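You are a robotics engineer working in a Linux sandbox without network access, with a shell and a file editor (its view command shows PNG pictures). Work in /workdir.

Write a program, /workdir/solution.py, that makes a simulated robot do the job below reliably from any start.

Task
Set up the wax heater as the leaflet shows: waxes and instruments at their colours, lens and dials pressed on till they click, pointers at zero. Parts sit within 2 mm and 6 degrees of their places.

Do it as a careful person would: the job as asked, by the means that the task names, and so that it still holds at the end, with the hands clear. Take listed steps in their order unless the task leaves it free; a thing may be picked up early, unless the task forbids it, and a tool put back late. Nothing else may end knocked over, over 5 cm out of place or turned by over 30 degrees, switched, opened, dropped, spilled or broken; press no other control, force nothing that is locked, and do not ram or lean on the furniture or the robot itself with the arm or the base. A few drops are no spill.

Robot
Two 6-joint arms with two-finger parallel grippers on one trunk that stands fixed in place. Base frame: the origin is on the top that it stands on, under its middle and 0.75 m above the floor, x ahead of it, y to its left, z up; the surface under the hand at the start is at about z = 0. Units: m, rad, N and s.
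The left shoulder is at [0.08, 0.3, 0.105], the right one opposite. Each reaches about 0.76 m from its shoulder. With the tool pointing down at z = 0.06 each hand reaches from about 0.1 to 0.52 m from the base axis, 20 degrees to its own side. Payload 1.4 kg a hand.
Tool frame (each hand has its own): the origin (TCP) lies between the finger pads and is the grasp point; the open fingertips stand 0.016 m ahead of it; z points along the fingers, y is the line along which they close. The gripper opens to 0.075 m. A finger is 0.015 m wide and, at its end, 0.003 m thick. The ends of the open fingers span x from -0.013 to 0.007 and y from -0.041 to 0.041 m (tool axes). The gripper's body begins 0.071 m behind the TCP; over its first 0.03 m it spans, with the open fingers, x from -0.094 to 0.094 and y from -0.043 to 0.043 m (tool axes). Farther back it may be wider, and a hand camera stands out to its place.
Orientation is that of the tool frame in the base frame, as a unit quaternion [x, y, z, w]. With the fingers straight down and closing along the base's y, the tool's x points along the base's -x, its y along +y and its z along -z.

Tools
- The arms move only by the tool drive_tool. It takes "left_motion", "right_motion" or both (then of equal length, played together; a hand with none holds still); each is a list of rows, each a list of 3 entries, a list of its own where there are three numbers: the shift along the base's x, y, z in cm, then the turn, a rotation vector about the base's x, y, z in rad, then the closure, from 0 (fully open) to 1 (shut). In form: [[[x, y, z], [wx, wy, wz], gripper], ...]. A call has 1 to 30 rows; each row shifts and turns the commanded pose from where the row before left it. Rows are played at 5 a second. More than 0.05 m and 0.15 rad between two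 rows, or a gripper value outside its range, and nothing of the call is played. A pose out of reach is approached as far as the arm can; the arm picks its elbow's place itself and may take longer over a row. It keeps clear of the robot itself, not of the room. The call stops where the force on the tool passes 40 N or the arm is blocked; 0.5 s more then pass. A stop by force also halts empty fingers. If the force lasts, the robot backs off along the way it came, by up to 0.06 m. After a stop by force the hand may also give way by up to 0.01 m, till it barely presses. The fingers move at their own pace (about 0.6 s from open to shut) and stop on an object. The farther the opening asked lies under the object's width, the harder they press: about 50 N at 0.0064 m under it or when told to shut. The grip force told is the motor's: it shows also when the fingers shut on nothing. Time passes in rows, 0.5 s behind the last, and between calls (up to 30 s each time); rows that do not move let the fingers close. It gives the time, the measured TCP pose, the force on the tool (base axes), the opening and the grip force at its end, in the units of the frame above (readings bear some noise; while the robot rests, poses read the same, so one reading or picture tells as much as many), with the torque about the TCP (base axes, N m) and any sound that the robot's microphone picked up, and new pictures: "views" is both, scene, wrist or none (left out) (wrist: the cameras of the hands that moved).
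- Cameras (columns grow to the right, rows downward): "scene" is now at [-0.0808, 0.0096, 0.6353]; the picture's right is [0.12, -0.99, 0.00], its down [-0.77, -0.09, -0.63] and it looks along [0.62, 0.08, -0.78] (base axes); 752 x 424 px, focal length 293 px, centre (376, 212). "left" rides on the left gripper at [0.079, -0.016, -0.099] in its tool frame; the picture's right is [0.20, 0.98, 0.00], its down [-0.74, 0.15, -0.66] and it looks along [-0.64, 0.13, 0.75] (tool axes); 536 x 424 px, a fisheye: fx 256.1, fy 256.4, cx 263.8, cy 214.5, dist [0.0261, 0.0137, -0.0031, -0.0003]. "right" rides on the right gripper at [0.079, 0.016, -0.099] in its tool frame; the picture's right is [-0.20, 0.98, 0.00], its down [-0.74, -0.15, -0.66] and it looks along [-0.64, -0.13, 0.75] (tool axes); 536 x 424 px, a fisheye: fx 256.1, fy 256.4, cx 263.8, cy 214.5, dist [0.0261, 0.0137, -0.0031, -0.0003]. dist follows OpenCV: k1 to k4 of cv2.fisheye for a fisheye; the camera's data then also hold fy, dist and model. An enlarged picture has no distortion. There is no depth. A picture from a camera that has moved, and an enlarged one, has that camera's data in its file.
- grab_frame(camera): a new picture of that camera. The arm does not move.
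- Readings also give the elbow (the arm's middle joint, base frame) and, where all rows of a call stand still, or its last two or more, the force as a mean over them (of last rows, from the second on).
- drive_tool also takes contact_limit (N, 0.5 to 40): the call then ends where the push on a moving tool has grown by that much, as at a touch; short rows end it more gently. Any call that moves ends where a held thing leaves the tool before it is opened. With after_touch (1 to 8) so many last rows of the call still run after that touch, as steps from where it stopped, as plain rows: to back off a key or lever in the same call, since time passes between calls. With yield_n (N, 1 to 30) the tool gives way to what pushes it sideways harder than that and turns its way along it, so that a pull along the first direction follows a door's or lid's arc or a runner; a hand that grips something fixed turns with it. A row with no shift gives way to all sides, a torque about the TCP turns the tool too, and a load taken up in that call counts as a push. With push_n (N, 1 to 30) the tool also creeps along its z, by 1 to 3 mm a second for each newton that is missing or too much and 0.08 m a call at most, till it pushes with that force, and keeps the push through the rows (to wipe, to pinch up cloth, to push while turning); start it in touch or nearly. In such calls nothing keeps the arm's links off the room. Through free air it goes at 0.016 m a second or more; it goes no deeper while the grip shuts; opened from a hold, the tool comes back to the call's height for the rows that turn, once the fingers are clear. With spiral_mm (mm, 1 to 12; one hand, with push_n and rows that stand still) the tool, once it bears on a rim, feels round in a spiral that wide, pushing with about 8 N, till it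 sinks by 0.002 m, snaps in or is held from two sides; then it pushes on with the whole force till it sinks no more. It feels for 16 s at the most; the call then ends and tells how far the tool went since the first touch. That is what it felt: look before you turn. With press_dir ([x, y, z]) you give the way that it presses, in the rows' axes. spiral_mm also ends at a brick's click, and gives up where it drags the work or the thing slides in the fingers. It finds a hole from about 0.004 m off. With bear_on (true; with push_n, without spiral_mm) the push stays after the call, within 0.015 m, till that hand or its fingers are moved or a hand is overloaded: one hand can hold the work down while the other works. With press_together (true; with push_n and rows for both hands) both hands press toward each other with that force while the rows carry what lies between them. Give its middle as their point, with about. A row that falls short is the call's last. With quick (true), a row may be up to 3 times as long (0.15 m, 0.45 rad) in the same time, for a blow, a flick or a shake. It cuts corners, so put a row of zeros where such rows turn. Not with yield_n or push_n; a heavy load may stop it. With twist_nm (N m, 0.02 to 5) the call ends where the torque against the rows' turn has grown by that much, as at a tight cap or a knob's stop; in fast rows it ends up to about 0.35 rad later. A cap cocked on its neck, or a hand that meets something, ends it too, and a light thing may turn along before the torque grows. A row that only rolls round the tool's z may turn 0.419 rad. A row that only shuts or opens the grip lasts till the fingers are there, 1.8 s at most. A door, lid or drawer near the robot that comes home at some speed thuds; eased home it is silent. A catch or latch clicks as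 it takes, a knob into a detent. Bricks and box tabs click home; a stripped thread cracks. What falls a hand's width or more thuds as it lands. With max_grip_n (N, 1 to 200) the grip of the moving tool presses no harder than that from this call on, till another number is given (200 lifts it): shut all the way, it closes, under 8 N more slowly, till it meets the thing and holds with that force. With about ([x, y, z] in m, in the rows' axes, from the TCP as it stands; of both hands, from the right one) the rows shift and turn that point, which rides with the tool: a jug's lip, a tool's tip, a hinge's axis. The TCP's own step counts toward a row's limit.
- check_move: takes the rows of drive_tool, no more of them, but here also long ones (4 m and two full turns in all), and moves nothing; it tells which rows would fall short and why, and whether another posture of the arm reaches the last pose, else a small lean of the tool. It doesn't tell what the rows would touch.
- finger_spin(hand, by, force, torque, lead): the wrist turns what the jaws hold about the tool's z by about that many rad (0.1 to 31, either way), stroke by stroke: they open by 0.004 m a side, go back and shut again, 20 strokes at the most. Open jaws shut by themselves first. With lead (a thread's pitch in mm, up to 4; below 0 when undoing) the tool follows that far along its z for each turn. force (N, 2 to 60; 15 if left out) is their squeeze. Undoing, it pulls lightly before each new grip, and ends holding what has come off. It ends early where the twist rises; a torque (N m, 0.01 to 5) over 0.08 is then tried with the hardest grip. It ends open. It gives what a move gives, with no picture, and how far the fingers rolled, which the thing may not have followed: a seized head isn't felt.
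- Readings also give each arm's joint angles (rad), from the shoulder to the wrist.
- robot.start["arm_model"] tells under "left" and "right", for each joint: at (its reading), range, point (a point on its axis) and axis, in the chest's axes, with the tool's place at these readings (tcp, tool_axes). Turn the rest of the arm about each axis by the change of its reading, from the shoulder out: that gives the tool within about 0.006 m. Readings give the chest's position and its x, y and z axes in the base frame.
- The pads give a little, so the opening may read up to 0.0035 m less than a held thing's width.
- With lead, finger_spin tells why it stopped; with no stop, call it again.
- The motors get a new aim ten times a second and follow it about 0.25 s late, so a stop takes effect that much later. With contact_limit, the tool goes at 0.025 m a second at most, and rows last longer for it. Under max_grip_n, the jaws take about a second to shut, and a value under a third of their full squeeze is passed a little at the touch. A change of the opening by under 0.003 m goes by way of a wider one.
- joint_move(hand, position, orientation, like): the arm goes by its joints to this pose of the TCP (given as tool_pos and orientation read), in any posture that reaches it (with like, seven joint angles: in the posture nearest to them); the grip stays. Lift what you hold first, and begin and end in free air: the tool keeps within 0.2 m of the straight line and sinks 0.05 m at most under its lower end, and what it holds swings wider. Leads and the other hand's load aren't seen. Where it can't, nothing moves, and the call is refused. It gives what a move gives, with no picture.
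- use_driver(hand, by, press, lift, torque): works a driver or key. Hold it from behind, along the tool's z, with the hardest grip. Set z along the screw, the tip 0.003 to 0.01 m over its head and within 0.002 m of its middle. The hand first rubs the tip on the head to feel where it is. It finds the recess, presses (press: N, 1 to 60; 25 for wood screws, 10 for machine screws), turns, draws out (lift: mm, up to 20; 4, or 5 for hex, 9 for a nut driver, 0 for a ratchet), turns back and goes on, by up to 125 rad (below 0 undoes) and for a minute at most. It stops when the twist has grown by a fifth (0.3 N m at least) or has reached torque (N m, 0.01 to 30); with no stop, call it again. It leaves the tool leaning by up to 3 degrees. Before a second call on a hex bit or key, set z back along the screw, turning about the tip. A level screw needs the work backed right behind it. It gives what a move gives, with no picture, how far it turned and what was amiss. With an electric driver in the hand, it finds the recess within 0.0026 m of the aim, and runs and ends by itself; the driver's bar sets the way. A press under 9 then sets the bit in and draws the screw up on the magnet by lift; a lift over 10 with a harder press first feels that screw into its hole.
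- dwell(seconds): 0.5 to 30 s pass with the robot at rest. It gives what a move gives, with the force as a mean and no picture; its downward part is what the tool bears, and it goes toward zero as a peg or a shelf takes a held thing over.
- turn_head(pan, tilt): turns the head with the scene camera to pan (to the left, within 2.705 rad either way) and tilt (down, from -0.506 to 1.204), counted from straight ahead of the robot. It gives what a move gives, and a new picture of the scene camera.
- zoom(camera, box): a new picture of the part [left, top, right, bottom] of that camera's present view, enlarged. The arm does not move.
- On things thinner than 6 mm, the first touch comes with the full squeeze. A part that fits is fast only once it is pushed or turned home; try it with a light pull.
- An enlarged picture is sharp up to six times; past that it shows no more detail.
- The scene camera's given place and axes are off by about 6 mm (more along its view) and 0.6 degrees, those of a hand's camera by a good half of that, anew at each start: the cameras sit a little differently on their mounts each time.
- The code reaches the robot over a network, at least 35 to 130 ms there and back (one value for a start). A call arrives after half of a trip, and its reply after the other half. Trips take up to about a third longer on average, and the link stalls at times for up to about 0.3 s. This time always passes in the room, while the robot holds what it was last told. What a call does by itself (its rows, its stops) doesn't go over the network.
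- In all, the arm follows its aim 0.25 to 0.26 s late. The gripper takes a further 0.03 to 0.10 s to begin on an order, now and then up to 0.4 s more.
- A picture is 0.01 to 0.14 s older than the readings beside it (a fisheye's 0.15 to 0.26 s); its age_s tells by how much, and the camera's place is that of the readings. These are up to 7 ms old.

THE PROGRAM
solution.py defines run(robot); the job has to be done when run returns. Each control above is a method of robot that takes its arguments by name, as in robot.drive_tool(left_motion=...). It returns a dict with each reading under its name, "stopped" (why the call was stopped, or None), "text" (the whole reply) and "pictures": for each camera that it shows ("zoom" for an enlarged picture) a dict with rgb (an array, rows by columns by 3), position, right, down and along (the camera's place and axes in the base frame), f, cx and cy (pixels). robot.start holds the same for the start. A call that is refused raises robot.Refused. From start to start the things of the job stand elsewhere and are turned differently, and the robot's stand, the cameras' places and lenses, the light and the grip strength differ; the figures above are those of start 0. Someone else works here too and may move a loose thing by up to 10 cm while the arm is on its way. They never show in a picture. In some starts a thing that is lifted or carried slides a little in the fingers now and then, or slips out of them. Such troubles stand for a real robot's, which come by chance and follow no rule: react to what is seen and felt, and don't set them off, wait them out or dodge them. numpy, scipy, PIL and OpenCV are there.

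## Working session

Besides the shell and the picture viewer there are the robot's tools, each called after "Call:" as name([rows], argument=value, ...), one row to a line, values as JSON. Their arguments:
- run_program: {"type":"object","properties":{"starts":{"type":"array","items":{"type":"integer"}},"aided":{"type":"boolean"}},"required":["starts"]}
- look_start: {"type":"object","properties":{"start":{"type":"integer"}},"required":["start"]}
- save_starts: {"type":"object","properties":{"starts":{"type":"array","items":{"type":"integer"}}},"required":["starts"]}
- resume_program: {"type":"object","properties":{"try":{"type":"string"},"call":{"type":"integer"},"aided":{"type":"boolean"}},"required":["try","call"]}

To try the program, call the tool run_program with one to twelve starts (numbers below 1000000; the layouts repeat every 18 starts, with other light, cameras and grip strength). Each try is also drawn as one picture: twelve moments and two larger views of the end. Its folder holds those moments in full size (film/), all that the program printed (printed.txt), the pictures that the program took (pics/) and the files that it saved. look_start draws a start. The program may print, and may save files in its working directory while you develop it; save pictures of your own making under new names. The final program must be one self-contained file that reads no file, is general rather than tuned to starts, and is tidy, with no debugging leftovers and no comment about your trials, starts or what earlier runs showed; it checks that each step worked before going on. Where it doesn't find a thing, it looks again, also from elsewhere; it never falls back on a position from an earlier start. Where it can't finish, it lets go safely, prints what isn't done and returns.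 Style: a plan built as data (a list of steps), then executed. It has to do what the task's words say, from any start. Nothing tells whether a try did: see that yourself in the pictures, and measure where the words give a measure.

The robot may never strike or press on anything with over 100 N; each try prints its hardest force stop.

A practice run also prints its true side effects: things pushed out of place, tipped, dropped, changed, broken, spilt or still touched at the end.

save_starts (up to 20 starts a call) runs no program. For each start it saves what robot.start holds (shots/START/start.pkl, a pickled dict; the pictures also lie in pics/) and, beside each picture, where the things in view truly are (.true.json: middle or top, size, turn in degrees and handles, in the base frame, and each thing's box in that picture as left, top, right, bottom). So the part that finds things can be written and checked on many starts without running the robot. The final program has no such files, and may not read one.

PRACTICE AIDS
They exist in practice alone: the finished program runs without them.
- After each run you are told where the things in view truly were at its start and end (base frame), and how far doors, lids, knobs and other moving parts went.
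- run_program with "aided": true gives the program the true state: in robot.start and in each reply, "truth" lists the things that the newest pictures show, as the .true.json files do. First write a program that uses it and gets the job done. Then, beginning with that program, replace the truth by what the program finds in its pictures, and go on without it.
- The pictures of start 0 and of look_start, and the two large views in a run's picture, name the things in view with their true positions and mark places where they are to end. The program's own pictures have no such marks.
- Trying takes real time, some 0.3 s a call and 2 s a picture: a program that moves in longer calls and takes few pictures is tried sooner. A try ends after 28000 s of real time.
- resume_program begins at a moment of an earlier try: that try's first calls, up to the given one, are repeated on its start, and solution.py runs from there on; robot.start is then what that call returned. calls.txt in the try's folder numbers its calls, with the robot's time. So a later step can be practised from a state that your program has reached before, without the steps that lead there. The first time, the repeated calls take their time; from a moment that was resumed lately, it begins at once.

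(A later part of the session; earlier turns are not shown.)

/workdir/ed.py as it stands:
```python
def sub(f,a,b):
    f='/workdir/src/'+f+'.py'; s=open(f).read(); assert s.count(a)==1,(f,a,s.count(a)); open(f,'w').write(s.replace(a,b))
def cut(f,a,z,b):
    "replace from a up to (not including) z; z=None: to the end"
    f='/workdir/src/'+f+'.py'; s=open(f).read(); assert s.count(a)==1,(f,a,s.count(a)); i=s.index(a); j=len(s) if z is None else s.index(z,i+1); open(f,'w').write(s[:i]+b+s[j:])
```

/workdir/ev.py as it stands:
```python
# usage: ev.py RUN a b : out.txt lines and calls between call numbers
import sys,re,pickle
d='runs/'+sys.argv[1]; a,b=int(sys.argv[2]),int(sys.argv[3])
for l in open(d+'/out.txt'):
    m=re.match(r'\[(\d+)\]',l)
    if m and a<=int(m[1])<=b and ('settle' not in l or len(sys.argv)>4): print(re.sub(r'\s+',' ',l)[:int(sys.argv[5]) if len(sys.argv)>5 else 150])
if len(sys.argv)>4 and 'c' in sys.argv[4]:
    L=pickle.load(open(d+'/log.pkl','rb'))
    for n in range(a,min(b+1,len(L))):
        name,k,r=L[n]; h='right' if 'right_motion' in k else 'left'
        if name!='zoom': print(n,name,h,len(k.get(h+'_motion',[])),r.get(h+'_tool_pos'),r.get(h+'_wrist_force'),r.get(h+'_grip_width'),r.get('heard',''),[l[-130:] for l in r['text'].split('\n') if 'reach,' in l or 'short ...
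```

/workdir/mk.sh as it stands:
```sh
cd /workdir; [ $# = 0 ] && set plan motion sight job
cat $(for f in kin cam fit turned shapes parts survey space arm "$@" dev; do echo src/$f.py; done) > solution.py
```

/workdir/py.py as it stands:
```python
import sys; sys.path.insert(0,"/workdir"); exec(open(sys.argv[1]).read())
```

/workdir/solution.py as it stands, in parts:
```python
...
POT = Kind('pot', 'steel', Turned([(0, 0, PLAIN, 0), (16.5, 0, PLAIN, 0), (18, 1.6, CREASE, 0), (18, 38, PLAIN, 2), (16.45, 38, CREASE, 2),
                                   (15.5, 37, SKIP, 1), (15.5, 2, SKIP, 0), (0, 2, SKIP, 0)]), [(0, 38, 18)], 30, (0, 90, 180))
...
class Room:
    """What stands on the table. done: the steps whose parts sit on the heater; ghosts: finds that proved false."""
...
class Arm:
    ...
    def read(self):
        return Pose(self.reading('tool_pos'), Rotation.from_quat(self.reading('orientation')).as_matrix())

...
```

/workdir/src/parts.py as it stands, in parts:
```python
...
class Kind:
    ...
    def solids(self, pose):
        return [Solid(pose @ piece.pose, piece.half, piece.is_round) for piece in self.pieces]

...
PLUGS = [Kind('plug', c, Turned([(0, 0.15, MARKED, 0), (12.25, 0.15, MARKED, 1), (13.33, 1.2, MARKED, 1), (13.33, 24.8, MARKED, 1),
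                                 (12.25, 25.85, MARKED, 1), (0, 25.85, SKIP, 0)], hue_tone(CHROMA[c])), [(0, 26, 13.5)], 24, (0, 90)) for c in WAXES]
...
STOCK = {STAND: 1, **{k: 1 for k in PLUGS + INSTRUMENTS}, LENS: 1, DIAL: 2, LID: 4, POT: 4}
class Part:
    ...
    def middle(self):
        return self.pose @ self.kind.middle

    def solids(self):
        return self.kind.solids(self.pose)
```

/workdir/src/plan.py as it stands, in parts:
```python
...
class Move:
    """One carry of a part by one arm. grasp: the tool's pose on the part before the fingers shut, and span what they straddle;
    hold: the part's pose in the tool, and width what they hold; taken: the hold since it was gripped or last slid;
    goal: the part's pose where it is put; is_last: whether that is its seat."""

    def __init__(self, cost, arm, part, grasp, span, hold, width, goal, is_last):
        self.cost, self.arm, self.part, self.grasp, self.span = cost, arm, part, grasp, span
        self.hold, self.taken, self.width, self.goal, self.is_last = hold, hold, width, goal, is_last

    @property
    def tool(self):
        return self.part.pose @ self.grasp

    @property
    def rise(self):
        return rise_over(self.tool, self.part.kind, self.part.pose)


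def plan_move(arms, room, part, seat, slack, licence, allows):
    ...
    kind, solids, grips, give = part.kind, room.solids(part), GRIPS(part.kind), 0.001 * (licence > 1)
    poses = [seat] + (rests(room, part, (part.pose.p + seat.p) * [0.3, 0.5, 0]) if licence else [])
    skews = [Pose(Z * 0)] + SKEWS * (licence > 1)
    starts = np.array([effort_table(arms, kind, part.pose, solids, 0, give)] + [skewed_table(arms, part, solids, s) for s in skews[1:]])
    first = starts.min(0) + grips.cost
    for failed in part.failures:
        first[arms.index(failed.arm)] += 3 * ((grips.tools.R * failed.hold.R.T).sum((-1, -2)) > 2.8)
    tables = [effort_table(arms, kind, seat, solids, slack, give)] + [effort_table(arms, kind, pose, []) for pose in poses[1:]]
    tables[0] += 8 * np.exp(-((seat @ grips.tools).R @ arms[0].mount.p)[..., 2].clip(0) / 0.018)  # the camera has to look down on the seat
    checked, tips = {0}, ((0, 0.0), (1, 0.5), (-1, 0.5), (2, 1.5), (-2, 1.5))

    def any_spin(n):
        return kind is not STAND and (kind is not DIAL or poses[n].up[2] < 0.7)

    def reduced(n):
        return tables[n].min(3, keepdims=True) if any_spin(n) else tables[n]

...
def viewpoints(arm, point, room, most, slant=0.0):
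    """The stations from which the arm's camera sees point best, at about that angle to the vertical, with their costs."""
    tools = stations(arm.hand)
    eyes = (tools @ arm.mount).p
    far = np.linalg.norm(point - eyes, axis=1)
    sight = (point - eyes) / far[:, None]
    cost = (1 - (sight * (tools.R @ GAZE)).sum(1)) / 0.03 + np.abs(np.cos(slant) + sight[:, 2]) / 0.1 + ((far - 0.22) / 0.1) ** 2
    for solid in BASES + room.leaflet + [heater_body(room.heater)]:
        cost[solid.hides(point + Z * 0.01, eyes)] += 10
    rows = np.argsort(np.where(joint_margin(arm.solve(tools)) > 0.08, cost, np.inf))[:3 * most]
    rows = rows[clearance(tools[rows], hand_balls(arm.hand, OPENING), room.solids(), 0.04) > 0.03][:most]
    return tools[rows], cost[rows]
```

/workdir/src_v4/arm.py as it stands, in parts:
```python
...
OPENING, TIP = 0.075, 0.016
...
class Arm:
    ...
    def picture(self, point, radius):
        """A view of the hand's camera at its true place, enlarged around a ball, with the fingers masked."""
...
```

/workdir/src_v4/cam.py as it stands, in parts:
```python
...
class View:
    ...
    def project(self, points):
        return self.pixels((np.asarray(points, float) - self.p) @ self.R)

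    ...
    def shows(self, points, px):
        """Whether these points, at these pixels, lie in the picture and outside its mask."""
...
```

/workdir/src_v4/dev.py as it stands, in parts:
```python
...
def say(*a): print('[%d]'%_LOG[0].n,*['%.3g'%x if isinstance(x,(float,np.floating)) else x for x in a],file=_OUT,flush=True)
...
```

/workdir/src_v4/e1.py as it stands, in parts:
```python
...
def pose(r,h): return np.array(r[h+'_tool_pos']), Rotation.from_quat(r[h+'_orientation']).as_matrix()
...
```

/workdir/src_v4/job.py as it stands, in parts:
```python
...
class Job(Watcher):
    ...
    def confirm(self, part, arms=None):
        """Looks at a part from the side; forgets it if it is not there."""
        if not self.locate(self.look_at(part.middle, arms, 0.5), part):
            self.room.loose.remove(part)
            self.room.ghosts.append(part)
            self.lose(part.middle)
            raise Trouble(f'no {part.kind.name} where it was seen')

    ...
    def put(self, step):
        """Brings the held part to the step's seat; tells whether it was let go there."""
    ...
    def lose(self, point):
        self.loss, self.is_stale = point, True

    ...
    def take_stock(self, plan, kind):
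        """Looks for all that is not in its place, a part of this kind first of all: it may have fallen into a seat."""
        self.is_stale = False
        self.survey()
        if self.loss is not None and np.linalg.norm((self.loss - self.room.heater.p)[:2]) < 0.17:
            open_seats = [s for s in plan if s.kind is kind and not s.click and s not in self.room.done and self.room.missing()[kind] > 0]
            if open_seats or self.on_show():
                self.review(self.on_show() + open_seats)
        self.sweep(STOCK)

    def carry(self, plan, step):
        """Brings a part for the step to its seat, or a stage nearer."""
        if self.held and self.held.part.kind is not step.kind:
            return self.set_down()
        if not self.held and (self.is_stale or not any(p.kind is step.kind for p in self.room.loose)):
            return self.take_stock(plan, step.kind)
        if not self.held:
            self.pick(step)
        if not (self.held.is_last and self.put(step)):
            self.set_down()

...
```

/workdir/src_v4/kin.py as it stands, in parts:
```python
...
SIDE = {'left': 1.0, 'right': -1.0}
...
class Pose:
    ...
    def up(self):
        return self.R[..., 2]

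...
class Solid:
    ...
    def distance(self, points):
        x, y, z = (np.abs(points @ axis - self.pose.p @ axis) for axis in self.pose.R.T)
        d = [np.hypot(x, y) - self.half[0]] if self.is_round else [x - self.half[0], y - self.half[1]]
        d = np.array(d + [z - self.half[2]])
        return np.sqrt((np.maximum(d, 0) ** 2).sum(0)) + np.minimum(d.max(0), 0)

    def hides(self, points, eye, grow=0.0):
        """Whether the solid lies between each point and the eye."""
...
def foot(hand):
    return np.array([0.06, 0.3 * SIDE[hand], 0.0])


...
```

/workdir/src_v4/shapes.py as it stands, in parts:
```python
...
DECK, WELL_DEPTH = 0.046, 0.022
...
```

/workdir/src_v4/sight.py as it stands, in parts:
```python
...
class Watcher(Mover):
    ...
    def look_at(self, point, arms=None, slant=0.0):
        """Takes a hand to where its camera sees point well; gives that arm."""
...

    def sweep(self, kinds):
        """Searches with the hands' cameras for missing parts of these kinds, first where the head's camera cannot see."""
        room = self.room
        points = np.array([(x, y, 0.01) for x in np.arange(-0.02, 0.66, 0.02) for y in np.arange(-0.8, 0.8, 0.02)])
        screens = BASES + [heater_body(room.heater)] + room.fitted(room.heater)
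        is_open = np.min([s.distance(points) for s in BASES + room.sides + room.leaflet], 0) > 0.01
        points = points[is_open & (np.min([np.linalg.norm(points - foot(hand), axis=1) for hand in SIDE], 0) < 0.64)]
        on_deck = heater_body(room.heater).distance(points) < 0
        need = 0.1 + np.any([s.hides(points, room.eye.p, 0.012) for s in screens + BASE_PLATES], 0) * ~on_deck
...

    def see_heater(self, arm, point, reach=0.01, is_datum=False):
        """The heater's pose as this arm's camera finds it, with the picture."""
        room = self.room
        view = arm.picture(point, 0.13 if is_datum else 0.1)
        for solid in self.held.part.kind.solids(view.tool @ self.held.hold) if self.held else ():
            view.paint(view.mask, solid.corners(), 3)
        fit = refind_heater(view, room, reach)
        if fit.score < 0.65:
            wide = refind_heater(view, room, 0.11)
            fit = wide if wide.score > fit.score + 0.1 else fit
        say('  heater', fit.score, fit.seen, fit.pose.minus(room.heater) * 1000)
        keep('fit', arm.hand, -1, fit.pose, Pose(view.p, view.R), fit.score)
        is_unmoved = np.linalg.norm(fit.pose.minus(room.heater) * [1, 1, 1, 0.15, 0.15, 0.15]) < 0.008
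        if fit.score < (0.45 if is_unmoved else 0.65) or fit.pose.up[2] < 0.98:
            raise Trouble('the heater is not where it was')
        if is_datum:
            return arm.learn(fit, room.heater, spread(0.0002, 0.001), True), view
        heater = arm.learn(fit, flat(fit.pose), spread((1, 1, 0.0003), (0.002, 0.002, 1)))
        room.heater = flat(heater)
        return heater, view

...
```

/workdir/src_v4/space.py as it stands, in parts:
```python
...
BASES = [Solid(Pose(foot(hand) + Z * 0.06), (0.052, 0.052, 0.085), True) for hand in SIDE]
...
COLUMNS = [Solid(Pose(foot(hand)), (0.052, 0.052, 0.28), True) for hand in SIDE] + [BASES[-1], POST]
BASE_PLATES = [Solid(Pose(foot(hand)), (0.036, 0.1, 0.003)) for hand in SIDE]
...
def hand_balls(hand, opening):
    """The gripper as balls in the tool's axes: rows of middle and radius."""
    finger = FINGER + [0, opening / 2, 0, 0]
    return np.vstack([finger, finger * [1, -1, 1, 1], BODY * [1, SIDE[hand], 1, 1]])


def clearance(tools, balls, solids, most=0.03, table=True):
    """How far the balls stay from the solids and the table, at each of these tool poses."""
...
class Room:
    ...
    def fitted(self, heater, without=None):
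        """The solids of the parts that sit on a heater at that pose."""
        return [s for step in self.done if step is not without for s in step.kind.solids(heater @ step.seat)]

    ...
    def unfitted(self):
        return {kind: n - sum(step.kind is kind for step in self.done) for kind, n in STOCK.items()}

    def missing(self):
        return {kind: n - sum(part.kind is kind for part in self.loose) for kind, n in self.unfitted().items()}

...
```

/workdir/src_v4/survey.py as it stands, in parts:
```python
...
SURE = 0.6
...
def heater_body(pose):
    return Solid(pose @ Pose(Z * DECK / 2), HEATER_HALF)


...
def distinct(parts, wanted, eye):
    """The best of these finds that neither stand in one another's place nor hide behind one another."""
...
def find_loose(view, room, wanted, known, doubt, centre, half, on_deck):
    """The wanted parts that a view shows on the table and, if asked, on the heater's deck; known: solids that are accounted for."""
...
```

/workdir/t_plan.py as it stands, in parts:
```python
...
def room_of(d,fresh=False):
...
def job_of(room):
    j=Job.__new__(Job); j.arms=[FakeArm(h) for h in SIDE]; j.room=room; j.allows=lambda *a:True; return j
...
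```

```bash
cd /workdir; cat > /tmp/e.py <<'EOF'
from ed import *
sub('plan',"tables[0] += 8 * np.exp(","tables[0] += 25 * np.exp(")
sub('plan','''np.inf))[:3 * most]
    rows = rows[clearance(tools[rows], hand_balls(arm.hand, OPENING), room.solids(), 0.04) > 0.03][:most]
''','''np.inf))[:300 + most]
    rows = rows[clearance(tools[rows], hand_balls(arm.hand, OPENING), room.solids() + COLUMNS, 0.04) > 0.03][:most]
''')
sub('plan',"self.hold, self.taken, self.width, self.goal, self.is_last = hold, hold, width, goal, is_last\n","self.hold, self.taken, self.width, self.goal, self.is_last = hold, hold, width, goal, is_last\n        self.tries = 0\n")
sub('plan',"is_last: whether that is its seat.","is_last: whether that is its seat; tries: how often it was taken there.")
sub('job','''        if not (self.held.is_last and self.put(step)):
''','''        self.held.tries += 1
        if not (self.held.is_last and self.held.tries <= 2 and self.put(step)):
''')
sub('sight',"(0.45 if is_unmoved else 0.65)","(0.4 if is_unmoved else 0.65)")
sub('job','''            self.room.ghosts.append(part)
            self.lose(part.middle)
''','''            self.room.ghosts.append(part)
            self.lose(self.loss if self.room.doubts(part) else part.middle)
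''')
sub('space','''    def missing(self):''','''    def doubts(self, part):
        """Whether a find may well be false: a weak one that seems overturned, or whose kind was found falsely before."""
        is_odd = part.pose.up[2] < 0.5 and part.kind not in PLUGS
        return part.score < 0.67 and (is_odd or any(ghost.kind is part.kind for ghost in self.ghosts))

    def missing(self):''')
cut('sight','    def sweep(self, kinds):','    def see_heater(self','''    def sweep(self):
        """Searches with the hands' cameras for parts that are missing or in doubt: first where one was lost or seemed to be,
        then where the head's camera cannot see."""
        room, doubtful = self.room, [part for part in self.room.loose if self.room.doubts(part)]
        points = np.array([(x, y, 0.01) for x in np.arange(-0.02, 0.66, 0.02) for y in np.arange(-0.8, 0.8, 0.02)])
        screens = BASES + [heater_body(room.heater)] + room.fitted(room.heater)
        is_open = np.min([s.distance(points) for s in BASES + room.sides + room.leaflet], 0) > 0.01
        points = points[is_open & (np.min([np.linalg.norm(points - foot(hand), axis=1) for hand in SIDE], 0) < 0.64)]
        on_deck = heater_body(room.heater).distance(points) < 0
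        need = 0.1 + np.any([s.hides(points, room.eye.p, 0.012) for s in screens + BASE_PLATES], 0) * ~on_deck
        for hint in [part.middle for part in doubtful] + [self.loss] * (self.loss is not None):
            need += 2 * np.exp(-np.linalg.norm((points - hint)[:, :2], axis=1) / 0.08)
        points[on_deck, 2] += DECK
        apart = np.linalg.norm(points[:, None] - points, axis=2)
        for _ in range(20):
            sure = [part for part in room.loose if part not in doubtful]
            wanted = {kind: n - sum(part.kind is kind for part in sure) for kind, n in room.unfitted().items()}
            if max(wanted.values()) <= 0 or not need.any():
                return
            i = ((apart < 0.09) @ need * (0.5 + (need > 0))).argmax()
            need[apart[i] < 0.03] = 0
            try:
                arm = self.look_at(points[i])
            except Trouble:
                need[apart[i] < 0.09] = 0
                continue
            view = arm.picture(points[i], 0.14)
            found = find_loose(view, room, wanted, [s for part in sure for s in part.solids()], 0.002, points[i, :2], (0.16, 0.16), self.loss is not None)
            doubtful += [part for part in found if part.score < SURE or room.doubts(part)]
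            room.loose = sure + distinct([part for part in room.loose + found if part not in sure], wanted, view.p)
            need[(apart[i] < 0.13) & view.shows(points, view.project(points)) & ~np.any([s.hides(points, view.p) for s in screens], 0)] = 0
            say('sweep', points[i] * 1000, ' '.join('%s:%.2f(%.0f,%.0f,%.1f)' % (p.kind.name[:4], p.score, *p.middle[:2] * 1000, p.pose.up[2]) for p in found))

''')
sub('sight',"self.sweep(STOCK)","self.sweep()")
sub('job',"self.sweep(STOCK)","self.sweep()")
EOF
python3 py.py /tmp/e.py; cat > /tmp/t.py <<'EOF'
from t_plan import *
room=room_of('016_start17',True); j=job_of(room)
print([(p.kind.name,round(p.score,2),room.doubts(p)) for p in room.loose if p.score<0.7])
for p in [(0.124,0.416,0.01),(0.145,0.222,0.02),(0.077,0.028,0.01),(0.06,0.45,0.01),(0.0,0.42,0.01),(0.14,0.3,0.01),(0.58,0.0,0.01)]:
  for sl in (0,0.5):
    t=time.time(); print(p,sl,[viewpoints(a,np.array(p),room,8,sl)[1][[0,-1]].round(1) if len(viewpoints(a,np.array(p),room,8,sl)[1]) else None for a in j.arms],'%.1f'%(time.time()-t))
EOF
python3 py.py /tmp/t.py; grep -h sweep runs/01[56]*/out.txt | cut -c1-100 | head -40
```

```text
[('pot', 0.67, False), ('pot', 0.64, True)]
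(0.124, 0.416, 0.01) 0 [array([1. , 1.3]), array([11.4, 12.6])] 1.7
(0.124, 0.416, 0.01) 0.5 [array([1. , 1.4]), array([10.2, 11.3])] 0.1
(0.145, 0.222, 0.02) 0 [array([1.5, 1.9]), array([2.5, 3.2])] 0.1
(0.145, 0.222, 0.02) 0.5 [array([1.4, 1.9]), array([1.3, 2. ])] 0.1
(0.077, 0.028, 0.01) 0 [array([1. , 1.7]), array([1.2, 2. ])] 0.1
(0.077, 0.028, 0.01) 0.5 [array([0.5, 1.3]), array([0.3, 1.7])] 0.2
(0.06, 0.45, 0.01) 0 [array([0.7, 1.1]), array([14.5, 21.5])] 0.1
(0.06, 0.45, 0.01) 0.5 [array([0.7, 0.9]), array([13.3, 20.2])] 0.1
(0.0, 0.42, 0.01) 0 [array([1. , 2.2]), array([11.9, 21.8])] 0.1
(0.0, 0.42, 0.01) 0.5 [array([0.9, 1.8]), array([10.6, 20.5])] 0.1
(0.14, 0.3, 0.01) 0 [array([3.2, 3.5]), array([5.2, 6. ])] 0.1
(0.14, 0.3, 0.01) 0.5 [array([2.7, 3. ]), array([3.9, 4.7])] 0.1
(0.58, 0.0, 0.01) 0 [array([15. , 15.6]), array([ 8.2, 14.2])] 0.1
(0.58, 0.0, 0.01) 0.5 [array([13.7, 14.4]), array([ 7. , 12.9])] 0.2
[40] sweep [100. 400.  10.] 
[43] sweep [ 100. -360.   10.] 
[45] sweep [440. 240.  10.] 
[49] sweep [ 40. 240.  10.] 
[62] sweep [  60. -140.   10.] 
[64] sweep [420.  80.  10.] 
[66] sweep [260. 200.  10.] 
[69] sweep [   0. -360.   10.] 
[73] sweep [120.  40.  10.] 
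[76] sweep [560. 140.  10.] 
[80] sweep [  40. -420.   10.] 
[84] sweep [ 60. 620.  10.] 
[86] sweep [260. 680.  10.] 
[89] sweep [ 280. -220.   10.] 
[93] sweep [320. 440.  10.] lid:0.79(442,535,1.0)
[39] sweep [ 100. -400.   10.] dial:0.90(146,-360,1.0)
[505] sweep [ 120. -400.   10.] dial:0.89(147,-357,1.0)
[39] sweep [ 100. -400.   10.] pot:0.64(0,-359,-0.1)
[174] sweep [ 100. -400.   10.] pot:0.68(-0,-348,-0.1)
[195] sweep [ 100. -400.   10.] pot:0.57(46,-421,-0.0)
[205] sweep [100. 400.  10.] pot:0.73(111,452,1.0)
[38] sweep [ 100. -400.   10.] lens:0.97(162,-330,1.0)
[39] sweep [100. 400.  10.] 
[47] sweep [ 100. -400.   10.] lens:0.98(118,-380,1.0)
[39] sweep [ 100. -400.   10.] dial:0.91(101,-498,1.0)
```

```bash
cd /workdir; cat > /tmp/e.py <<'EOF'
from ed import *
sub('space',"return part.score < 0.67 and","return part.score < (0.7 if part.kind is POT else 0.58) and")
EOF
python3 py.py /tmp/e.py; sh mk.sh; python3 -m pyflakes solution.py 2>/dev/null | head; python3 -c "import ast;ast.parse(open('/workdir/solution.py').read())"
```

```text
(no output)
```

Call:
run_program(starts=[32,35,28,31,19,21,18,40,33])

```text
start 32: the program ran to its end; ended at 1591 s after 1000 calls; force stops 0; side effects: none; picture: runs/017_start32/film.png
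truly, at the start (base frame, m): wax heater middle [0.385, -0.232, 0.028], turned -83.0 degrees; steel wax pot middle [0.272, 0.02, 0.027], turned 116.0 degrees; red wax plug middle [0.474, 0.067, 0.021], turned -150.0 degrees; clear pot lid middle [0.161, -0.066, 0.012], turned -166.0 degrees; steel wax pot middle [0.09, 0.127, 0.019], turned 174.0 degrees; pink wax plug middle [0.409, 0.227, 0.013], turned -74.0 degrees; clear pot lid middle [0.183, 0.003, 0.012], turned -147.0 degrees; steel wax pot middle [0.47, -0.051, 0.027], turned 78.0 degrees; blue wax plug middle [0.223, -0.244, 0.013], turned 95.0 degrees; clear pot lid middle [0.172, 0.181, 0.012], turned 166.0 degrees; steel wax pot middle [0.128, -0.142, 0.019], turned -80.0 degrees; green wax plug middle [0.308, 0.084, 0.021], turned -90.0 degrees; clear pot lid middle [0.551, 0.095, 0.012], turned -57.0 degrees; instrument stand middle [0.446, -0.649, 0.022], turned -39.0 degrees; orange waxing instrument middle [0.459, -0.516, 0.062], turned -90.0 degrees; purple waxing instrument middle [0.459, -0.586, 0.062], turned -90.0 degrees
truly, at the end (base frame, m):

start 35: the program ran to its end; ended at 2191 s after 783 calls; force stops 0; side effects: none; picture: runs/017_start35/film.png
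truly, at the start (base frame, m): wax heater middle [0.401, 0.164, 0.028], turned -88.0 degrees; steel wax pot middle [0.124, 0.416, 0.019], turned 140.0 degrees; red wax plug middle [0.566, 0.447, 0.013], turned 63.0 degrees; clear pot lid middle [0.534, 0.558, 0.012], turned -107.0 degrees; steel wax pot middle [0.298, 0.455, 0.027], turned -80.0 degrees; pink wax plug middle [0.244, 0.403, 0.021], turned -14.0 degrees; clear pot lid middle [0.47, 0.401, 0.02], turned 73.0 degrees; steel wax pot middle [0.281, 0.335, 0.027], turned -62.0 degrees; blue wax plug middle [0.205, 0.125, 0.013], turned 132.0 degrees; clear pot lid middle [0.167, 0.49, 0.012], turned -148.0 degrees; steel wax pot middle [0.4, 0.669, 0.019], turned -23.0 degrees; green wax plug middle [0.378, 0.319, 0.021], turned 129.0 degrees; clear pot lid middle [0.161, 0.6, 0.012], turned -167.0 degrees; instrument stand middle [0.378, -0.147, 0.023], turned -90.0 degrees; orange waxing instrument middle [0.455, -0.11, 0.062], turned -90.0 degrees; purple waxing instrument middle [0.455, -0.18, 0.062], turned -90.0 degrees
truly, at the end (base frame, m): wax heater middle [0.401, 0.164, 0.028], turned -88.0 degrees; steel wax pot middle [0.405, 0.138, 0.043], turned 127.0 degrees; red wax plug middle [0.566, 0.447, 0.013], turned 63.0 degrees; clear pot lid middle [0.534, 0.558, 0.012], turned -107.0 degrees; steel wax pot middle [0.274, 0.416, 0.026], turned -85.0 degrees; pink wax plug middle [0.243, 0.403, 0.021], turned -14.0 degrees; clear pot lid middle [0.47, 0.401, 0.02], turned 73.0 degrees; steel wax pot middle [0.401, 0.242, 0.043], turned 164.0 degrees; blue wax plug middle [0.205, 0.125, 0.013], turned 132.0 degrees; clear pot lid middle [0.167, 0.49, 0.012], turned -148.0 degrees; steel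 wax pot middle [0.402, 0.19, 0.043], turned -98.0 degrees; green wax plug middle [0.378, 0.319, 0.021], turned 129.0 degrees; clear pot lid middle [0.161, 0.6, 0.012], turned -167.0 degrees; instrument stand middle [0.378, -0.147, 0.023], turned -90.0 degrees; orange waxing instrument middle [0.455, -0.11, 0.062], turned -90.0 degrees; purple waxing instrument middle [0.455, -0.18, 0.062], turned -90.0 degrees
Stopped: gave up on the pot in the green well
Not done: pot in the green well, red wax in its pot, pink wax in its pot, blue wax in its pot, green wax in its pot, lid on the red wax, lid on the pink wax, lid on the blue wax, lid on the green wax, lens on the lamp, left dial at zero, right dial at zero, stand in its frame, orange instrument in its ring, purple instrument in its ring, teal instrument in its ring

start 28: the program ran to its end; ended at 1072 s after 625 calls; force stops 0; side effects: none; picture: runs/017_start28/film.png
truly, at the start (base frame, m): wax heater middle [0.371, 0.177, 0.028], turned -11.0 degrees; steel wax pot middle [0.092, 0.533, 0.019], turned -75.0 degrees; red wax plug middle [0.475, 0.402, 0.021], turned 2.0 degrees; clear pot lid middle [0.351, 0.645, 0.012], turned -178.0 degrees; steel wax pot middle [0.29, 0.56, 0.027], turned 154.0 degrees; steel wax pot middle [0.184, 0.195, 0.019], turned -122.0 degrees; blue wax plug middle [0.261, 0.285, 0.013], turned 1.0 degrees; clear pot lid middle [0.438, 0.527, 0.02], turned 22.0 degrees; steel wax pot middle [0.411, 0.343, 0.027], turned 122.0 degrees; green wax plug middle [0.254, 0.467, 0.021], turned 7.0 degrees; clear pot lid middle [0.189, 0.067, 0.012], turned -170.0 degrees; instrument stand middle [0.33, -0.284, 0.022], turned -133.0 degrees; orange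 waxing instrument middle [0.422, -0.15, 0.062], turned -91.0 degrees; purple waxing instrument middle [0.421, -0.22, 0.062], turned -91.0 degrees; teal waxing instrument middle [0.423, -0.08, 0.062], turned -91.0 degrees; heater dial middle [0.126, 0.099, 0.008], turned -8.0 degrees
truly, at the end (base frame, m): wax heater middle [0.371, 0.177, 0.028], turned -11.0 degrees; steel wax pot middle [0.449, 0.164, 0.043], turned 49.0 degrees; red wax plug middle [0.295, 0.193, 0.041], turned -68.0 degrees; clear pot lid middle [0.347, 0.184, 0.068], turned -24.0 degrees; steel wax pot middle [0.398, 0.175, 0.043], turned -67.0 degrees; pink wax plug middle [0.347, 0.184, 0.041], turned -84.0 degrees; clear pot lid middle [0.45, 0.164, 0.068], turned 52.0 degrees; steel wax pot middle [0.295, 0.194, 0.043], turned -58.0 degrees; blue wax plug middle [0.398, 0.176, 0.041], turned 17.0 degrees; clear pot lid middle [0.398, 0.175, 0.068], turned -168.0 degrees; steel wax pot middle [0.346, 0.184, 0.043], turned 96.0 degrees; green wax plug middle [0.449, 0.164, 0.041], turned -49.0 degrees; clear pot lid middle [0.295, 0.194, 0.068], turned -150.0 degrees; instrument stand middle [0.38, 0.229, 0.061], turned -10.0 degrees; orange waxing instrument middle [0.345, 0.236, 0.106], turned -56.0 degrees; purple waxing instrument middle [0.38, 0.228, 0.106], turned -172.0 degrees
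The wax heater is set up.

start 31: the program ran to its end; ended at 996 s after 575 calls; force stops 0; side effects: none; picture: runs/017_start31/film.png
truly, at the start (base frame, m): wax heater middle [0.388, -0.031, 0.028], turned -98.0 degrees; steel wax pot middle [0.499, 0.334, 0.024], turned 41.0 degrees; red wax plug middle [0.396, 0.287, 0.021], turned 3.0 degrees; clear pot lid middle [0.464, 0.453, 0.012], turned 111.0 degrees; steel wax pot middle [0.248, 0.179, 0.027], turned -73.0 degrees; pink wax plug middle [0.203, 0.267, 0.014], turned 90.0 degrees; clear pot lid middle [0.637, 0.219, 0.012], turned 80.0 degrees; steel wax pot middle [0.34, 0.325, 0.027], turned 30.0 degrees; blue wax plug middle [0.258, 0.05, 0.013], turned -41.0 degrees; clear pot lid middle [0.44, 0.209, 0.02], turned -77.0 degrees; steel wax pot middle [0.299, 0.255, 0.027], turned 154.0 degrees; green wax plug middle [0.249, 0.323, 0.021], turned 121.0 degrees; clear pot lid middle [0.256, 0.102, 0.016], turned -170.0 degrees; instrument stand middle [0.22, -0.107, 0.015], turned -30.0 degrees; orange waxing instrument middle [0.447, -0.345, 0.062], turned -92.0 degrees; purple waxing instrument middle [0.445, -0.415, 0.062], turned -92.0 degrees
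truly, at the end (base frame, m): wax heater middle [0.388, -0.031, 0.028], turned -98.0 degrees; steel wax pot middle [0.38, -0.108, 0.043], turned 105.0 degrees; red wax plug middle [0.401, 0.046, 0.041], turned 23.0 degrees; clear pot lid middle [0.394, -0.006, 0.068], turned 44.0 degrees; steel wax pot middle [0.402, 0.045, 0.043], turned -82.0 degrees; pink wax plug middle [0.393, -0.007, 0.041], turned 35.0 degrees; clear pot lid middle [0.379, -0.108, 0.068], turned 10.0 degrees; steel wax pot middle [0.387, -0.057, 0.043], turned -158.0 degrees; blue wax plug middle [0.388, -0.056, 0.041], turned -80.0 degrees; clear pot lid middle [0.401, 0.045, 0.068], turned -116.0 degrees; steel wax pot middle [0.394, -0.006, 0.043], turned 115.0 degrees; green wax plug middle [0.379, -0.108, 0.041], turned 67.0 degrees; clear pot lid middle [0.387, -0.056, 0.068], turned 13.0 degrees; instrument stand middle [0.44, -0.039, 0.061], turned -98.0 degrees; orange waxing instrument middle [0.445, -0.003, 0.106], turned -69.0 degrees; purple waxing instrument middle [0.44, -0.039, 0.106], turned -24.0 degrees
The wax heater is set up.

start 19: the program ran to its end; ended at 974 s after 580 calls; force stops 0; side effects: none; picture: runs/017_start19/film.png
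truly, at the start (base frame, m): wax heater middle [0.371, -0.14, 0.028], turned -91.0 degrees; steel wax pot middle [0.384, 0.192, 0.027], turned 143.0 degrees; red wax plug middle [0.538, 0.251, 0.013], turned -84.0 degrees; clear pot lid middle [0.357, -0.001, 0.015], turned -10.0 degrees; steel wax pot middle [0.369, 0.09, 0.027], turned -141.0 degrees; pink wax plug middle [0.505, 0.167, 0.013], turned -12.0 degrees; clear pot lid middle [0.306, 0.147, 0.02], turned -95.0 degrees; steel wax pot middle [0.376, 0.308, 0.019], turned -54.0 degrees; blue wax plug middle [0.148, 0.248, 0.013], turned -56.0 degrees; clear pot lid middle [0.472, 0.247, 0.02], turned 44.0 degrees; steel wax pot middle [0.453, 0.082, 0.027], turned -84.0 degrees; green wax plug middle [0.213, -0.047, 0.013], turned -2.0 degrees; clear pot lid middle [0.123, -0.025, 0.012], turned 6.0 degrees; instrument stand middle [0.155, -0.164, 0.015], turned -125.0 degrees; orange waxing instrument middle [0.455, -0.41, 0.062], turned -90.0 degrees; purple waxing instrument middle [0.455, -0.48, 0.062], turned -90.0 degrees
truly, at the end (base frame, m): wax heater middle [0.371, -0.14, 0.028], turned -91.0 degrees; steel wax pot middle [0.373, -0.218, 0.043], turned 8.0 degrees; red wax plug middle [0.373, -0.061, 0.041], turned 5.0 degrees; clear pot lid middle [0.373, -0.061, 0.068], turned 55.0 degrees; steel wax pot middle [0.373, -0.062, 0.043], turned -20.0 degrees; pink wax plug middle [0.374, -0.112, 0.041], turned -57.0 degrees; clear pot lid middle [0.373, -0.167, 0.068], turned -5.0 degrees; steel wax pot middle [0.373, -0.167, 0.043], turned 6.0 degrees; blue wax plug middle [0.372, -0.166, 0.041], turned 139.0 degrees; clear pot lid middle [0.372, -0.218, 0.068], turned -47.0 degrees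; steel wax pot middle [0.372, -0.114, 0.043], turned -55.0 degrees; green wax plug middle [0.372, -0.218, 0.041], turned -48.0 degrees; clear pot lid middle [0.372, -0.113, 0.068], turned 171.0 degrees; instrument stand middle [0.423, -0.141, 0.061], turned -90.0 degrees; orange waxing instrument middle [0.423, -0.104, 0.106], turned -45.0 degrees; purple waxing instrument middle [0.423, -0.14, 0.106], turned 30.0 degrees
The wax heater is set up.

start 21: the program ran to its end; ended at 936 s after 545 calls; force stops 0; side effects: none; picture: runs/017_start21/film.png
truly, at the start (base frame, m): wax heater middle [0.385, 0.008, 0.028], turned -92.0 degrees; red wax plug middle [0.52, 0.376, 0.013], turned 85.0 degrees; steel wax pot middle [0.436, 0.47, 0.019], turned 139.0 degrees; pink wax plug middle [0.333, 0.45, 0.013], turned 179.0 degrees; clear pot lid middle [0.245, -0.004, 0.012], turned 98.0 degrees; steel wax pot middle [0.277, 0.32, 0.027], turned -165.0 degrees; blue wax plug middle [0.545, 0.296, 0.013], turned 61.0 degrees; clear pot lid middle [0.254, 0.1, 0.012], turned 145.0 degrees; steel wax pot middle [0.179, 0.13, 0.019], turned 151.0 degrees; green wax plug middle [0.339, 0.231, 0.021], turned 28.0 degrees; clear pot lid middle [0.371, 0.367, 0.02], turned 69.0 degrees; instrument stand middle [0.38, -0.437, 0.015], turned 3.0 degrees; orange waxing instrument middle [0.433, -0.256, 0.062], turned -91.0 degrees; purple waxing instrument middle [0.432, -0.326, 0.062], turned -91.0 degrees; teal waxing instrument middle [0.434, -0.186, 0.062], turned -91.0 degrees; heater dial middle [0.246, -0.213, 0.016], turned -23.0 degrees
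truly, at the end (base frame, m): wax heater middle [0.385, 0.008, 0.028], turned -92.0 degrees; steel wax pot middle [0.385, -0.071, 0.043], turned 46.0 degrees; red wax plug middle [0.391, 0.085, 0.041], turned 101.0 degrees; clear pot lid middle [0.387, -0.018, 0.068], turned 102.0 degrees; steel wax pot middle [0.386, -0.019, 0.043], turned -57.0 degrees; pink wax plug middle [0.388, 0.034, 0.041], turned -170.0 degrees; clear pot lid middle [0.385, -0.07, 0.068], turned -84.0 degrees; steel wax pot middle [0.388, 0.033, 0.043], turned -77.0 degrees; blue wax plug middle [0.387, -0.018, 0.041], turned 32.0 degrees; clear pot lid middle [0.391, 0.084, 0.068], turned 143.0 degrees; steel wax pot middle [0.391, 0.084, 0.043], turned 166.0 degrees; green wax plug middle [0.383, -0.071, 0.041], turned 127.0 degrees; clear pot lid middle [0.389, 0.032, 0.068], turned 22.0 degrees; instrument stand middle [0.437, 0.006, 0.061], turned -92.0 degrees; orange waxing instrument middle [0.439, 0.042, 0.106], turned -62.0 degrees; purple waxing instrument middle [0.437, 0.006, 0.106], turned -33.0 degrees
The wax heater is set up.

start 18: the program ran to its end; ended at 964 s after 549 calls; force stops 0; side effects: none; picture: runs/017_start18/film.png
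truly, at the start (base frame, m): wax heater middle [0.368, 0.068, 0.028], turned -92.0 degrees; red wax plug middle [0.139, 0.2, 0.013], turned -113.0 degrees; clear pot lid middle [0.538, 0.358, 0.012], turned 107.0 degrees; steel wax pot middle [0.291, 0.277, 0.027], turned -174.0 degrees; pink wax plug middle [0.45, 0.45, 0.021], turned -88.0 degrees; clear pot lid middle [0.352, 0.512, 0.012], turned 170.0 degrees; steel wax pot middle [0.452, 0.278, 0.027], turned 165.0 degrees; blue wax plug middle [0.284, 0.482, 0.017], turned 132.0 degrees; clear pot lid middle [0.157, 0.117, 0.012], turned 74.0 degrees; steel wax pot middle [0.205, 0.01, 0.019], turned 44.0 degrees; green wax plug middle [0.078, 0.464, 0.013], turned 28.0 degrees; clear pot lid middle [0.34, 0.365, 0.02], turned -93.0 degrees; instrument stand middle [0.495, -0.398, 0.015], turned -129.0 degrees; orange waxing instrument middle [0.455, -0.21, 0.062], turned -90.0 degrees; purple waxing instrument middle [0.455, -0.28, 0.062], turned -90.0 degrees; teal waxing instrument middle [0.455, -0.14, 0.062], turned -90.0 degrees
truly, at the end (base frame, m): wax heater middle [0.368, 0.068, 0.028], turned -92.0 degrees; steel wax pot middle [0.368, -0.01, 0.043], turned 175.0 degrees; red wax plug middle [0.371, 0.147, 0.041], turned -130.0 degrees; clear pot lid middle [0.369, 0.043, 0.068], turned 61.0 degrees; steel wax pot middle [0.369, 0.042, 0.043], turned 154.0 degrees; pink wax plug middle [0.37, 0.095, 0.041], turned -132.0 degrees; clear pot lid middle [0.367, -0.01, 0.068], turned -41.0 degrees; steel wax pot middle [0.372, 0.146, 0.043], turned 134.0 degrees; blue wax plug middle [0.369, 0.044, 0.041], turned -5.0 degrees; clear pot lid middle [0.372, 0.147, 0.068], turned 87.0 degrees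; steel wax pot middle [0.37, 0.094, 0.043], turned 87.0 degrees; green wax plug middle [0.368, -0.011, 0.041], turned -79.0 degrees; clear pot lid middle [0.371, 0.094, 0.068], turned -154.0 degrees; instrument stand middle [0.42, 0.067, 0.061], turned -91.0 degrees; orange waxing instrument middle [0.421, 0.104, 0.106], turned -16.0 degrees; purple waxing instrument middle [0.42, 0.068, 0.106], turned 14.0 degrees
The wax heater is set up.

start 40: the program ran to its end; ended at 376 s after 1000 calls; force stops 0; side effects: none; picture: runs/017_start40/film.png
truly, at the start (base frame, m): wax heater middle [0.315, 0.015, 0.028], turned -90.0 degrees; steel wax pot middle [0.423, 0.416, 0.027], turned -90.0 degrees; red wax plug middle [0.511, 0.356, 0.013], turned -12.0 degrees; steel wax pot middle [0.455, 0.291, 0.023], turned 82.0 degrees; pink wax plug middle [0.334, 0.342, 0.021], turned -53.0 degrees; clear pot lid middle [0.211, 0.196, 0.02], turned -29.0 degrees; steel wax pot middle [0.112, 0.436, 0.019], turned -12.0 degrees; blue wax plug middle [0.425, -0.015, 0.013], turned 120.0 degrees; clear pot lid middle [0.493, 0.468, 0.012], turned 115.0 degrees; steel wax pot middle [0.237, 0.263, 0.027], turned -9.0 degrees; green wax plug middle [0.197, 0.04, 0.013], turned 46.0 degrees; clear pot lid middle [0.282, 0.185, 0.02], turned 94.0 degrees; instrument stand middle [0.525, -0.273, 0.015], turned -95.0 degrees; orange waxing instrument middle [0.405, -0.26, 0.062], turned -90.0 degrees; purple waxing instrument middle [0.405, -0.33, 0.062], turned -90.0 degrees; teal waxing instrument middle [0.405, -0.19, 0.062], turned -90.0 degrees
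truly, at the end (base frame, m): wax heater middle [0.315, 0.015, 0.028], turned -90.0 degrees; steel wax pot middle [0.318, 0.041, 0.043], turned -149.0 degrees; red wax plug middle [0.511, 0.356, 0.013], turned -12.0 degrees; clear pot lid middle [0.189, 0.368, 0.02], turned -33.0 degrees; steel wax pot middle [0.317, -0.011, 0.043], turned 157.0 degrees; pink wax plug middle [0.334, 0.342, 0.021], turned -53.0 degrees; clear pot lid middle [0.211, 0.196, 0.02], turned -29.0 degrees; steel wax pot middle [0.039, 0.499, 0.019], turned -14.0 degrees; blue wax plug middle [0.425, -0.015, 0.013], turned 120.0 degrees; clear pot lid middle [0.493, 0.468, 0.012], turned 115.0 degrees; steel wax pot middle [0.316, 0.092, 0.043], turned 80.0 degrees; green wax plug middle [0.197, 0.04, 0.013], turned 46.0 degrees; clear pot lid middle [0.282, 0.185, 0.02], turned 94.0 degrees; instrument stand middle [0.525, -0.273, 0.015], turned -95.0 degrees; orange waxing instrument middle [0.405, -0.26, 0.062], turned -90.0 degrees; purple waxing instrument middle [0.405, -0.33, 0.062], turned -90.0 degrees

start 33: the program ran to its end; ended at 1044 s after 599 calls; force stops 0; side effects: none; picture: runs/017_start33/film.png
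truly, at the start (base frame, m): wax heater middle [0.399, 0.067, 0.028], turned -83.0 degrees; steel wax pot middle [0.506, 0.376, 0.023], turned -59.0 degrees; red wax plug middle [0.334, 0.5, 0.013], turned -2.0 degrees; clear pot lid middle [0.279, 0.553, 0.012], turned -70.0 degrees; steel wax pot middle [0.268, 0.421, 0.027], turned -37.0 degrees; pink wax plug middle [0.455, 0.277, 0.021], turned 42.0 degrees; clear pot lid middle [0.43, 0.46, 0.02], turned 25.0 degrees; steel wax pot middle [0.144, 0.222, 0.019], turned -79.0 degrees; blue wax plug middle [0.448, 0.226, 0.021], turned 47.0 degrees; clear pot lid middle [0.185, 0.295, 0.012], turned 90.0 degrees; green wax plug middle [0.326, 0.405, 0.021], turned 145.0 degrees; clear pot lid middle [0.242, 0.005, 0.012], turned -92.0 degrees; instrument stand middle [0.216, -0.3, 0.021], turned -36.0 degrees; orange waxing instrument middle [0.455, -0.21, 0.062], turned -90.0 degrees; purple waxing instrument middle [0.455, -0.28, 0.062], turned -90.0 degrees; teal waxing instrument middle [0.455, -0.14, 0.062], turned -90.0 degrees
truly, at the end (base frame, m): wax heater middle [0.399, 0.067, 0.028], turned -83.0 degrees; steel wax pot middle [0.41, -0.011, 0.043], turned -154.0 degrees; red wax plug middle [0.393, 0.145, 0.041], turned 85.0 degrees; clear pot lid middle [0.41, -0.01, 0.068], turned -168.0 degrees; steel wax pot middle [0.399, 0.093, 0.043], turned -89.0 degrees; pink wax plug middle [0.4, 0.092, 0.041], turned 147.0 degrees; clear pot lid middle [0.403, 0.041, 0.068], turned -28.0 degrees; steel wax pot middle [0.393, 0.144, 0.043], turned -100.0 degrees; blue wax plug middle [0.405, 0.041, 0.041], turned 53.0 degrees; clear pot lid middle [0.399, 0.094, 0.068], turned 37.0 degrees; steel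 wax pot middle [0.404, 0.041, 0.043], turned 164.0 degrees; green wax plug middle [0.412, -0.01, 0.041], turned 49.0 degrees; clear pot lid middle [0.393, 0.145, 0.068], turned -70.0 degrees; instrument stand middle [0.451, 0.073, 0.061], turned -83.0 degrees; orange waxing instrument middle [0.448, 0.109, 0.106], turned -23.0 degrees; purple waxing instrument middle [0.452, 0.073, 0.106], turned -69.0 degrees
The wax heater is set up.
```

```bash
cd /workdir
for d in runs/017_*; do echo "== $d $(grep -c STEP $d/out.txt) $(grep -c relay $d/out.txt) $(grep -c sweep $d/out.txt) $(tail -1 $d/out.txt)"; grep TROUBLE $d/out.txt | cut -c1-50 | head -5 | tr '\n' ';'; echo; done; python3 ev.py 017_start40 120 1000 | cut -c1-120 | grep -v "seated\| mat \|heater" | head -20; python3 ev.py 017_start35 36 300 | cut -c1-120 | grep -v "seated\| mat \|heater\|down" | head -60
```

```text
== runs/017_start18 23 0 10 [549] cpu 133 MB 336
[158] TROUBLE the pot is not in the hand;[163] TROUBLE no pot where it was seen;
== runs/017_start19 24 3 1 [580] cpu 107 MB 335

== runs/017_start21 21 1 2 [545] cpu 115 MB 329

== runs/017_start28 24 4 0 [625] cpu 156 MB 324

== runs/017_start31 23 3 0 [575] cpu 119 MB 329

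== runs/017_start32 25 8 0 [1001] cpu 323 MB 313
[362] TROUBLE the lens does not stay in place;
== runs/017_start33 25 1 0 [599] cpu 116 MB 327
[463] TROUBLE the hand is held up;[482] TROUBLE the hand is held up;
== runs/017_start35 22 2 148 [783] cpu 833 MB 328
[75] TROUBLE stopped in row 7 (left hand): the hel;[76] TROUBLE the pot is not in the hand;[179] TROUBLE no pot where it was seen;[240] TROUBLE no pot where it was seen;[334] TROUBLE no pot where it was seen;
== runs/017_start40 26 0 1 [1001] cpu 95.8 MB 319
[96] TROUBLE no way to see it;[102] TROUBLE no way to see it;[110] TROUBLE no way to see it;[117] TROUBLE no way to see it;[126] TROUBLE no way to see it;
[121] move left 2.64 last [110.7 442.9 -3.8] 36 [9, 10] 
[124] locate pot 0.0449 [22.9 -1.7 2.7] 1 True 
[126] TROUBLE no way to see it 
[126] STEP pot in the blue well 200 
[130] move left 2.64 last [110.7 442.9 -3.8] 36 [9, 10] 
[133] locate pot 0.122 [-6. 2.2 -3.7] -0.00277 True 
[135] TROUBLE no way to see it 
[135] STEP pot in the blue well 204 
[145] move left 3.65 last [110.7 442.9 -3.8] 36 [19, 19] 
[148] locate pot 0.0242 [ -2.2 -18.1 -2. ] 1 True 
[150] TROUBLE no way to see it 
[150] STEP pot in the blue well 210 
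[161] move left 3.86 last [110.7 442.9 -3.8] 36 [19, 19] 
[164] locate pot 0.0854 [-14.6 16.9 3.2] 1 True 
[166] TROUBLE no way to see it 
[166] STEP pot in the blue well 216 
[192] move left 5.41 last [110.7 442.9 -3.8] 36 [10, 10] 
[195] locate pot 0.119 [-19.4 10.2 3.7] -1 True 
[197] TROUBLE no way to see it 
[197] STEP pot in the blue well 222 
[37] sweep [360. 40. 10.] 
[42] sweep [100. 400. 10.] pot:0.69(120,422,1.0) 
[42] STEP pot in the red well 100 
[43] move left 1.71 last [281.2 334.8 8.4] 36 [0, 0] 
[47] locate pot 0.885 [-1.3 0.8 -1.1] 1 True 
[51] gripped 34.9 17.8 
[54] hold 0.89 [ 0.9 0.1 -0.5 -5.3 1.3 0. ] 34.9 
[66] STEP pot in the pink well 139 
[66] move left 1.76 last [298.3 455. 8.2] 36 [0, 0] 
[70] locate pot 0.848 [-0.5 2.5 -0.2] 1 True 
[73] gripped 34.9 17.9 
[75] TROUBLE stopped in row 7 (left hand): the held thing left the tool; the commanded pose is now the measured one 
[75] STEP pot in the pink well 162 
[76] TROUBLE the pot is not in the hand 
[76] STEP pot in the pink well 163 
[85] survey [401. 164.3 0. ] stan:0.89(379,-147,1.0) inst:0.98(454,-110,1.0) inst:0.97(454,-180,1.0) inst:0.96(455,-40,1
[90] sweep [360. 40. 10.] pot:0.68(392,34,-0.0) pot:0.64(426,34,-0.0) 
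[92] sweep [400. 280. 10.] pot:0.73(366,106,0.8) pot:0.63(444,255,-0.1) 
[97] sweep [100. 400. 10.] pot:0.67(121,420,1.0) 
[101] sweep [460. 120. 56.] pot:0.64(465,56,0.8) 
[105] sweep [ 100. -360. 10.] 
[107] sweep [240. 220. 10.] pot:0.66(382,167,1.0) 
[110] sweep [160. 0. 10.] 
[113] sweep [ 480. -100. 10.] 
[116] sweep [320. 460. 10.] 
[120] sweep [ 40. 180. 10.] pot:0.56(-74,231,-0.2) 
[123] sweep [ 280. -160. 10.] pot:0.56(378,-124,-0.0) 
[127] sweep [ 60. -160. 10.] 
[131] sweep [540. 460. 10.] 
[134] sweep [ 0. -360. 10.] 
[136] sweep [560. 240. 10.] pot:0.60(461,168,0.1) 
[138] sweep [560. 40. 10.] pot:0.65(426,35,0.0) 
[141] sweep [ 440. -320. 10.] 
[144] sweep [440. 640. 10.] 
[150] sweep [ 40. -420. 10.] 
[153] sweep [180. 620. 10.] 
[153] STEP pot in the pink well 407 
[153] move left 3.61 last [400. 668.1 -0.4] 36 [19, 19] 
[156] locate pot 0.898 [0.7 2. 3.4] 1 True 
[159] gripped 34.9 17.7 
[162] hold 0.926 [-0.3 -0.3 -1. 3.7 9.6 1.3] 34.9 
[174] STEP pot in the blue well 443 
[174] move left 5.05 last [365.4 116.4 42.2] 36 [7, 40] 
[177] locate pot 0.387 [-5.1 -3.3 10.9] 0.0199 True 
[179] locate pot 0.32 [-15.3 -5.7 6. ] 0.0261 False 
[179] TROUBLE no pot where it was seen 
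[179] STEP pot in the blue well 453 
[187] survey [401.3 162. 0. ] stan:0.91(379,-147,1.0) inst:0.98(454,-110,1.0) inst:0.97(454,-180,1.0) inst:0.96(455,-40,
[193] sweep [400. 40. 10.] pot:0.69(359,34,-0.0) pot:0.68(401,34,-0.0) 
[195] sweep [440. 160. 56.] pot:0.74(404,137,-1.0) pot:0.60(449,166,-0.2) 
[200] sweep [100. 400. 10.] pot:0.84(127,413,1.0) 
[200] STEP pot in the blue well 518 
[208] move left 3.56 last [127.2 413.5 1.5] 36 [9, 10] 
[211] locate pot 0.807 [-5.6 1.4 -0.7] 1 True 
[215] locate pot 0.834 [ 0.1 -0.4 0.3] 1 True 
[220] gripped 34.9 17.9 
[224] hold 0.93 [ 1.4 -0. -1.1 -3.6 4.2 -0.6] 34.9 
[238] STEP pot in the green well 568 
[240] locate pot 0.304 [-11.7 10.9 8.3] 0.943 False 
[240] TROUBLE no pot where it was seen 
```

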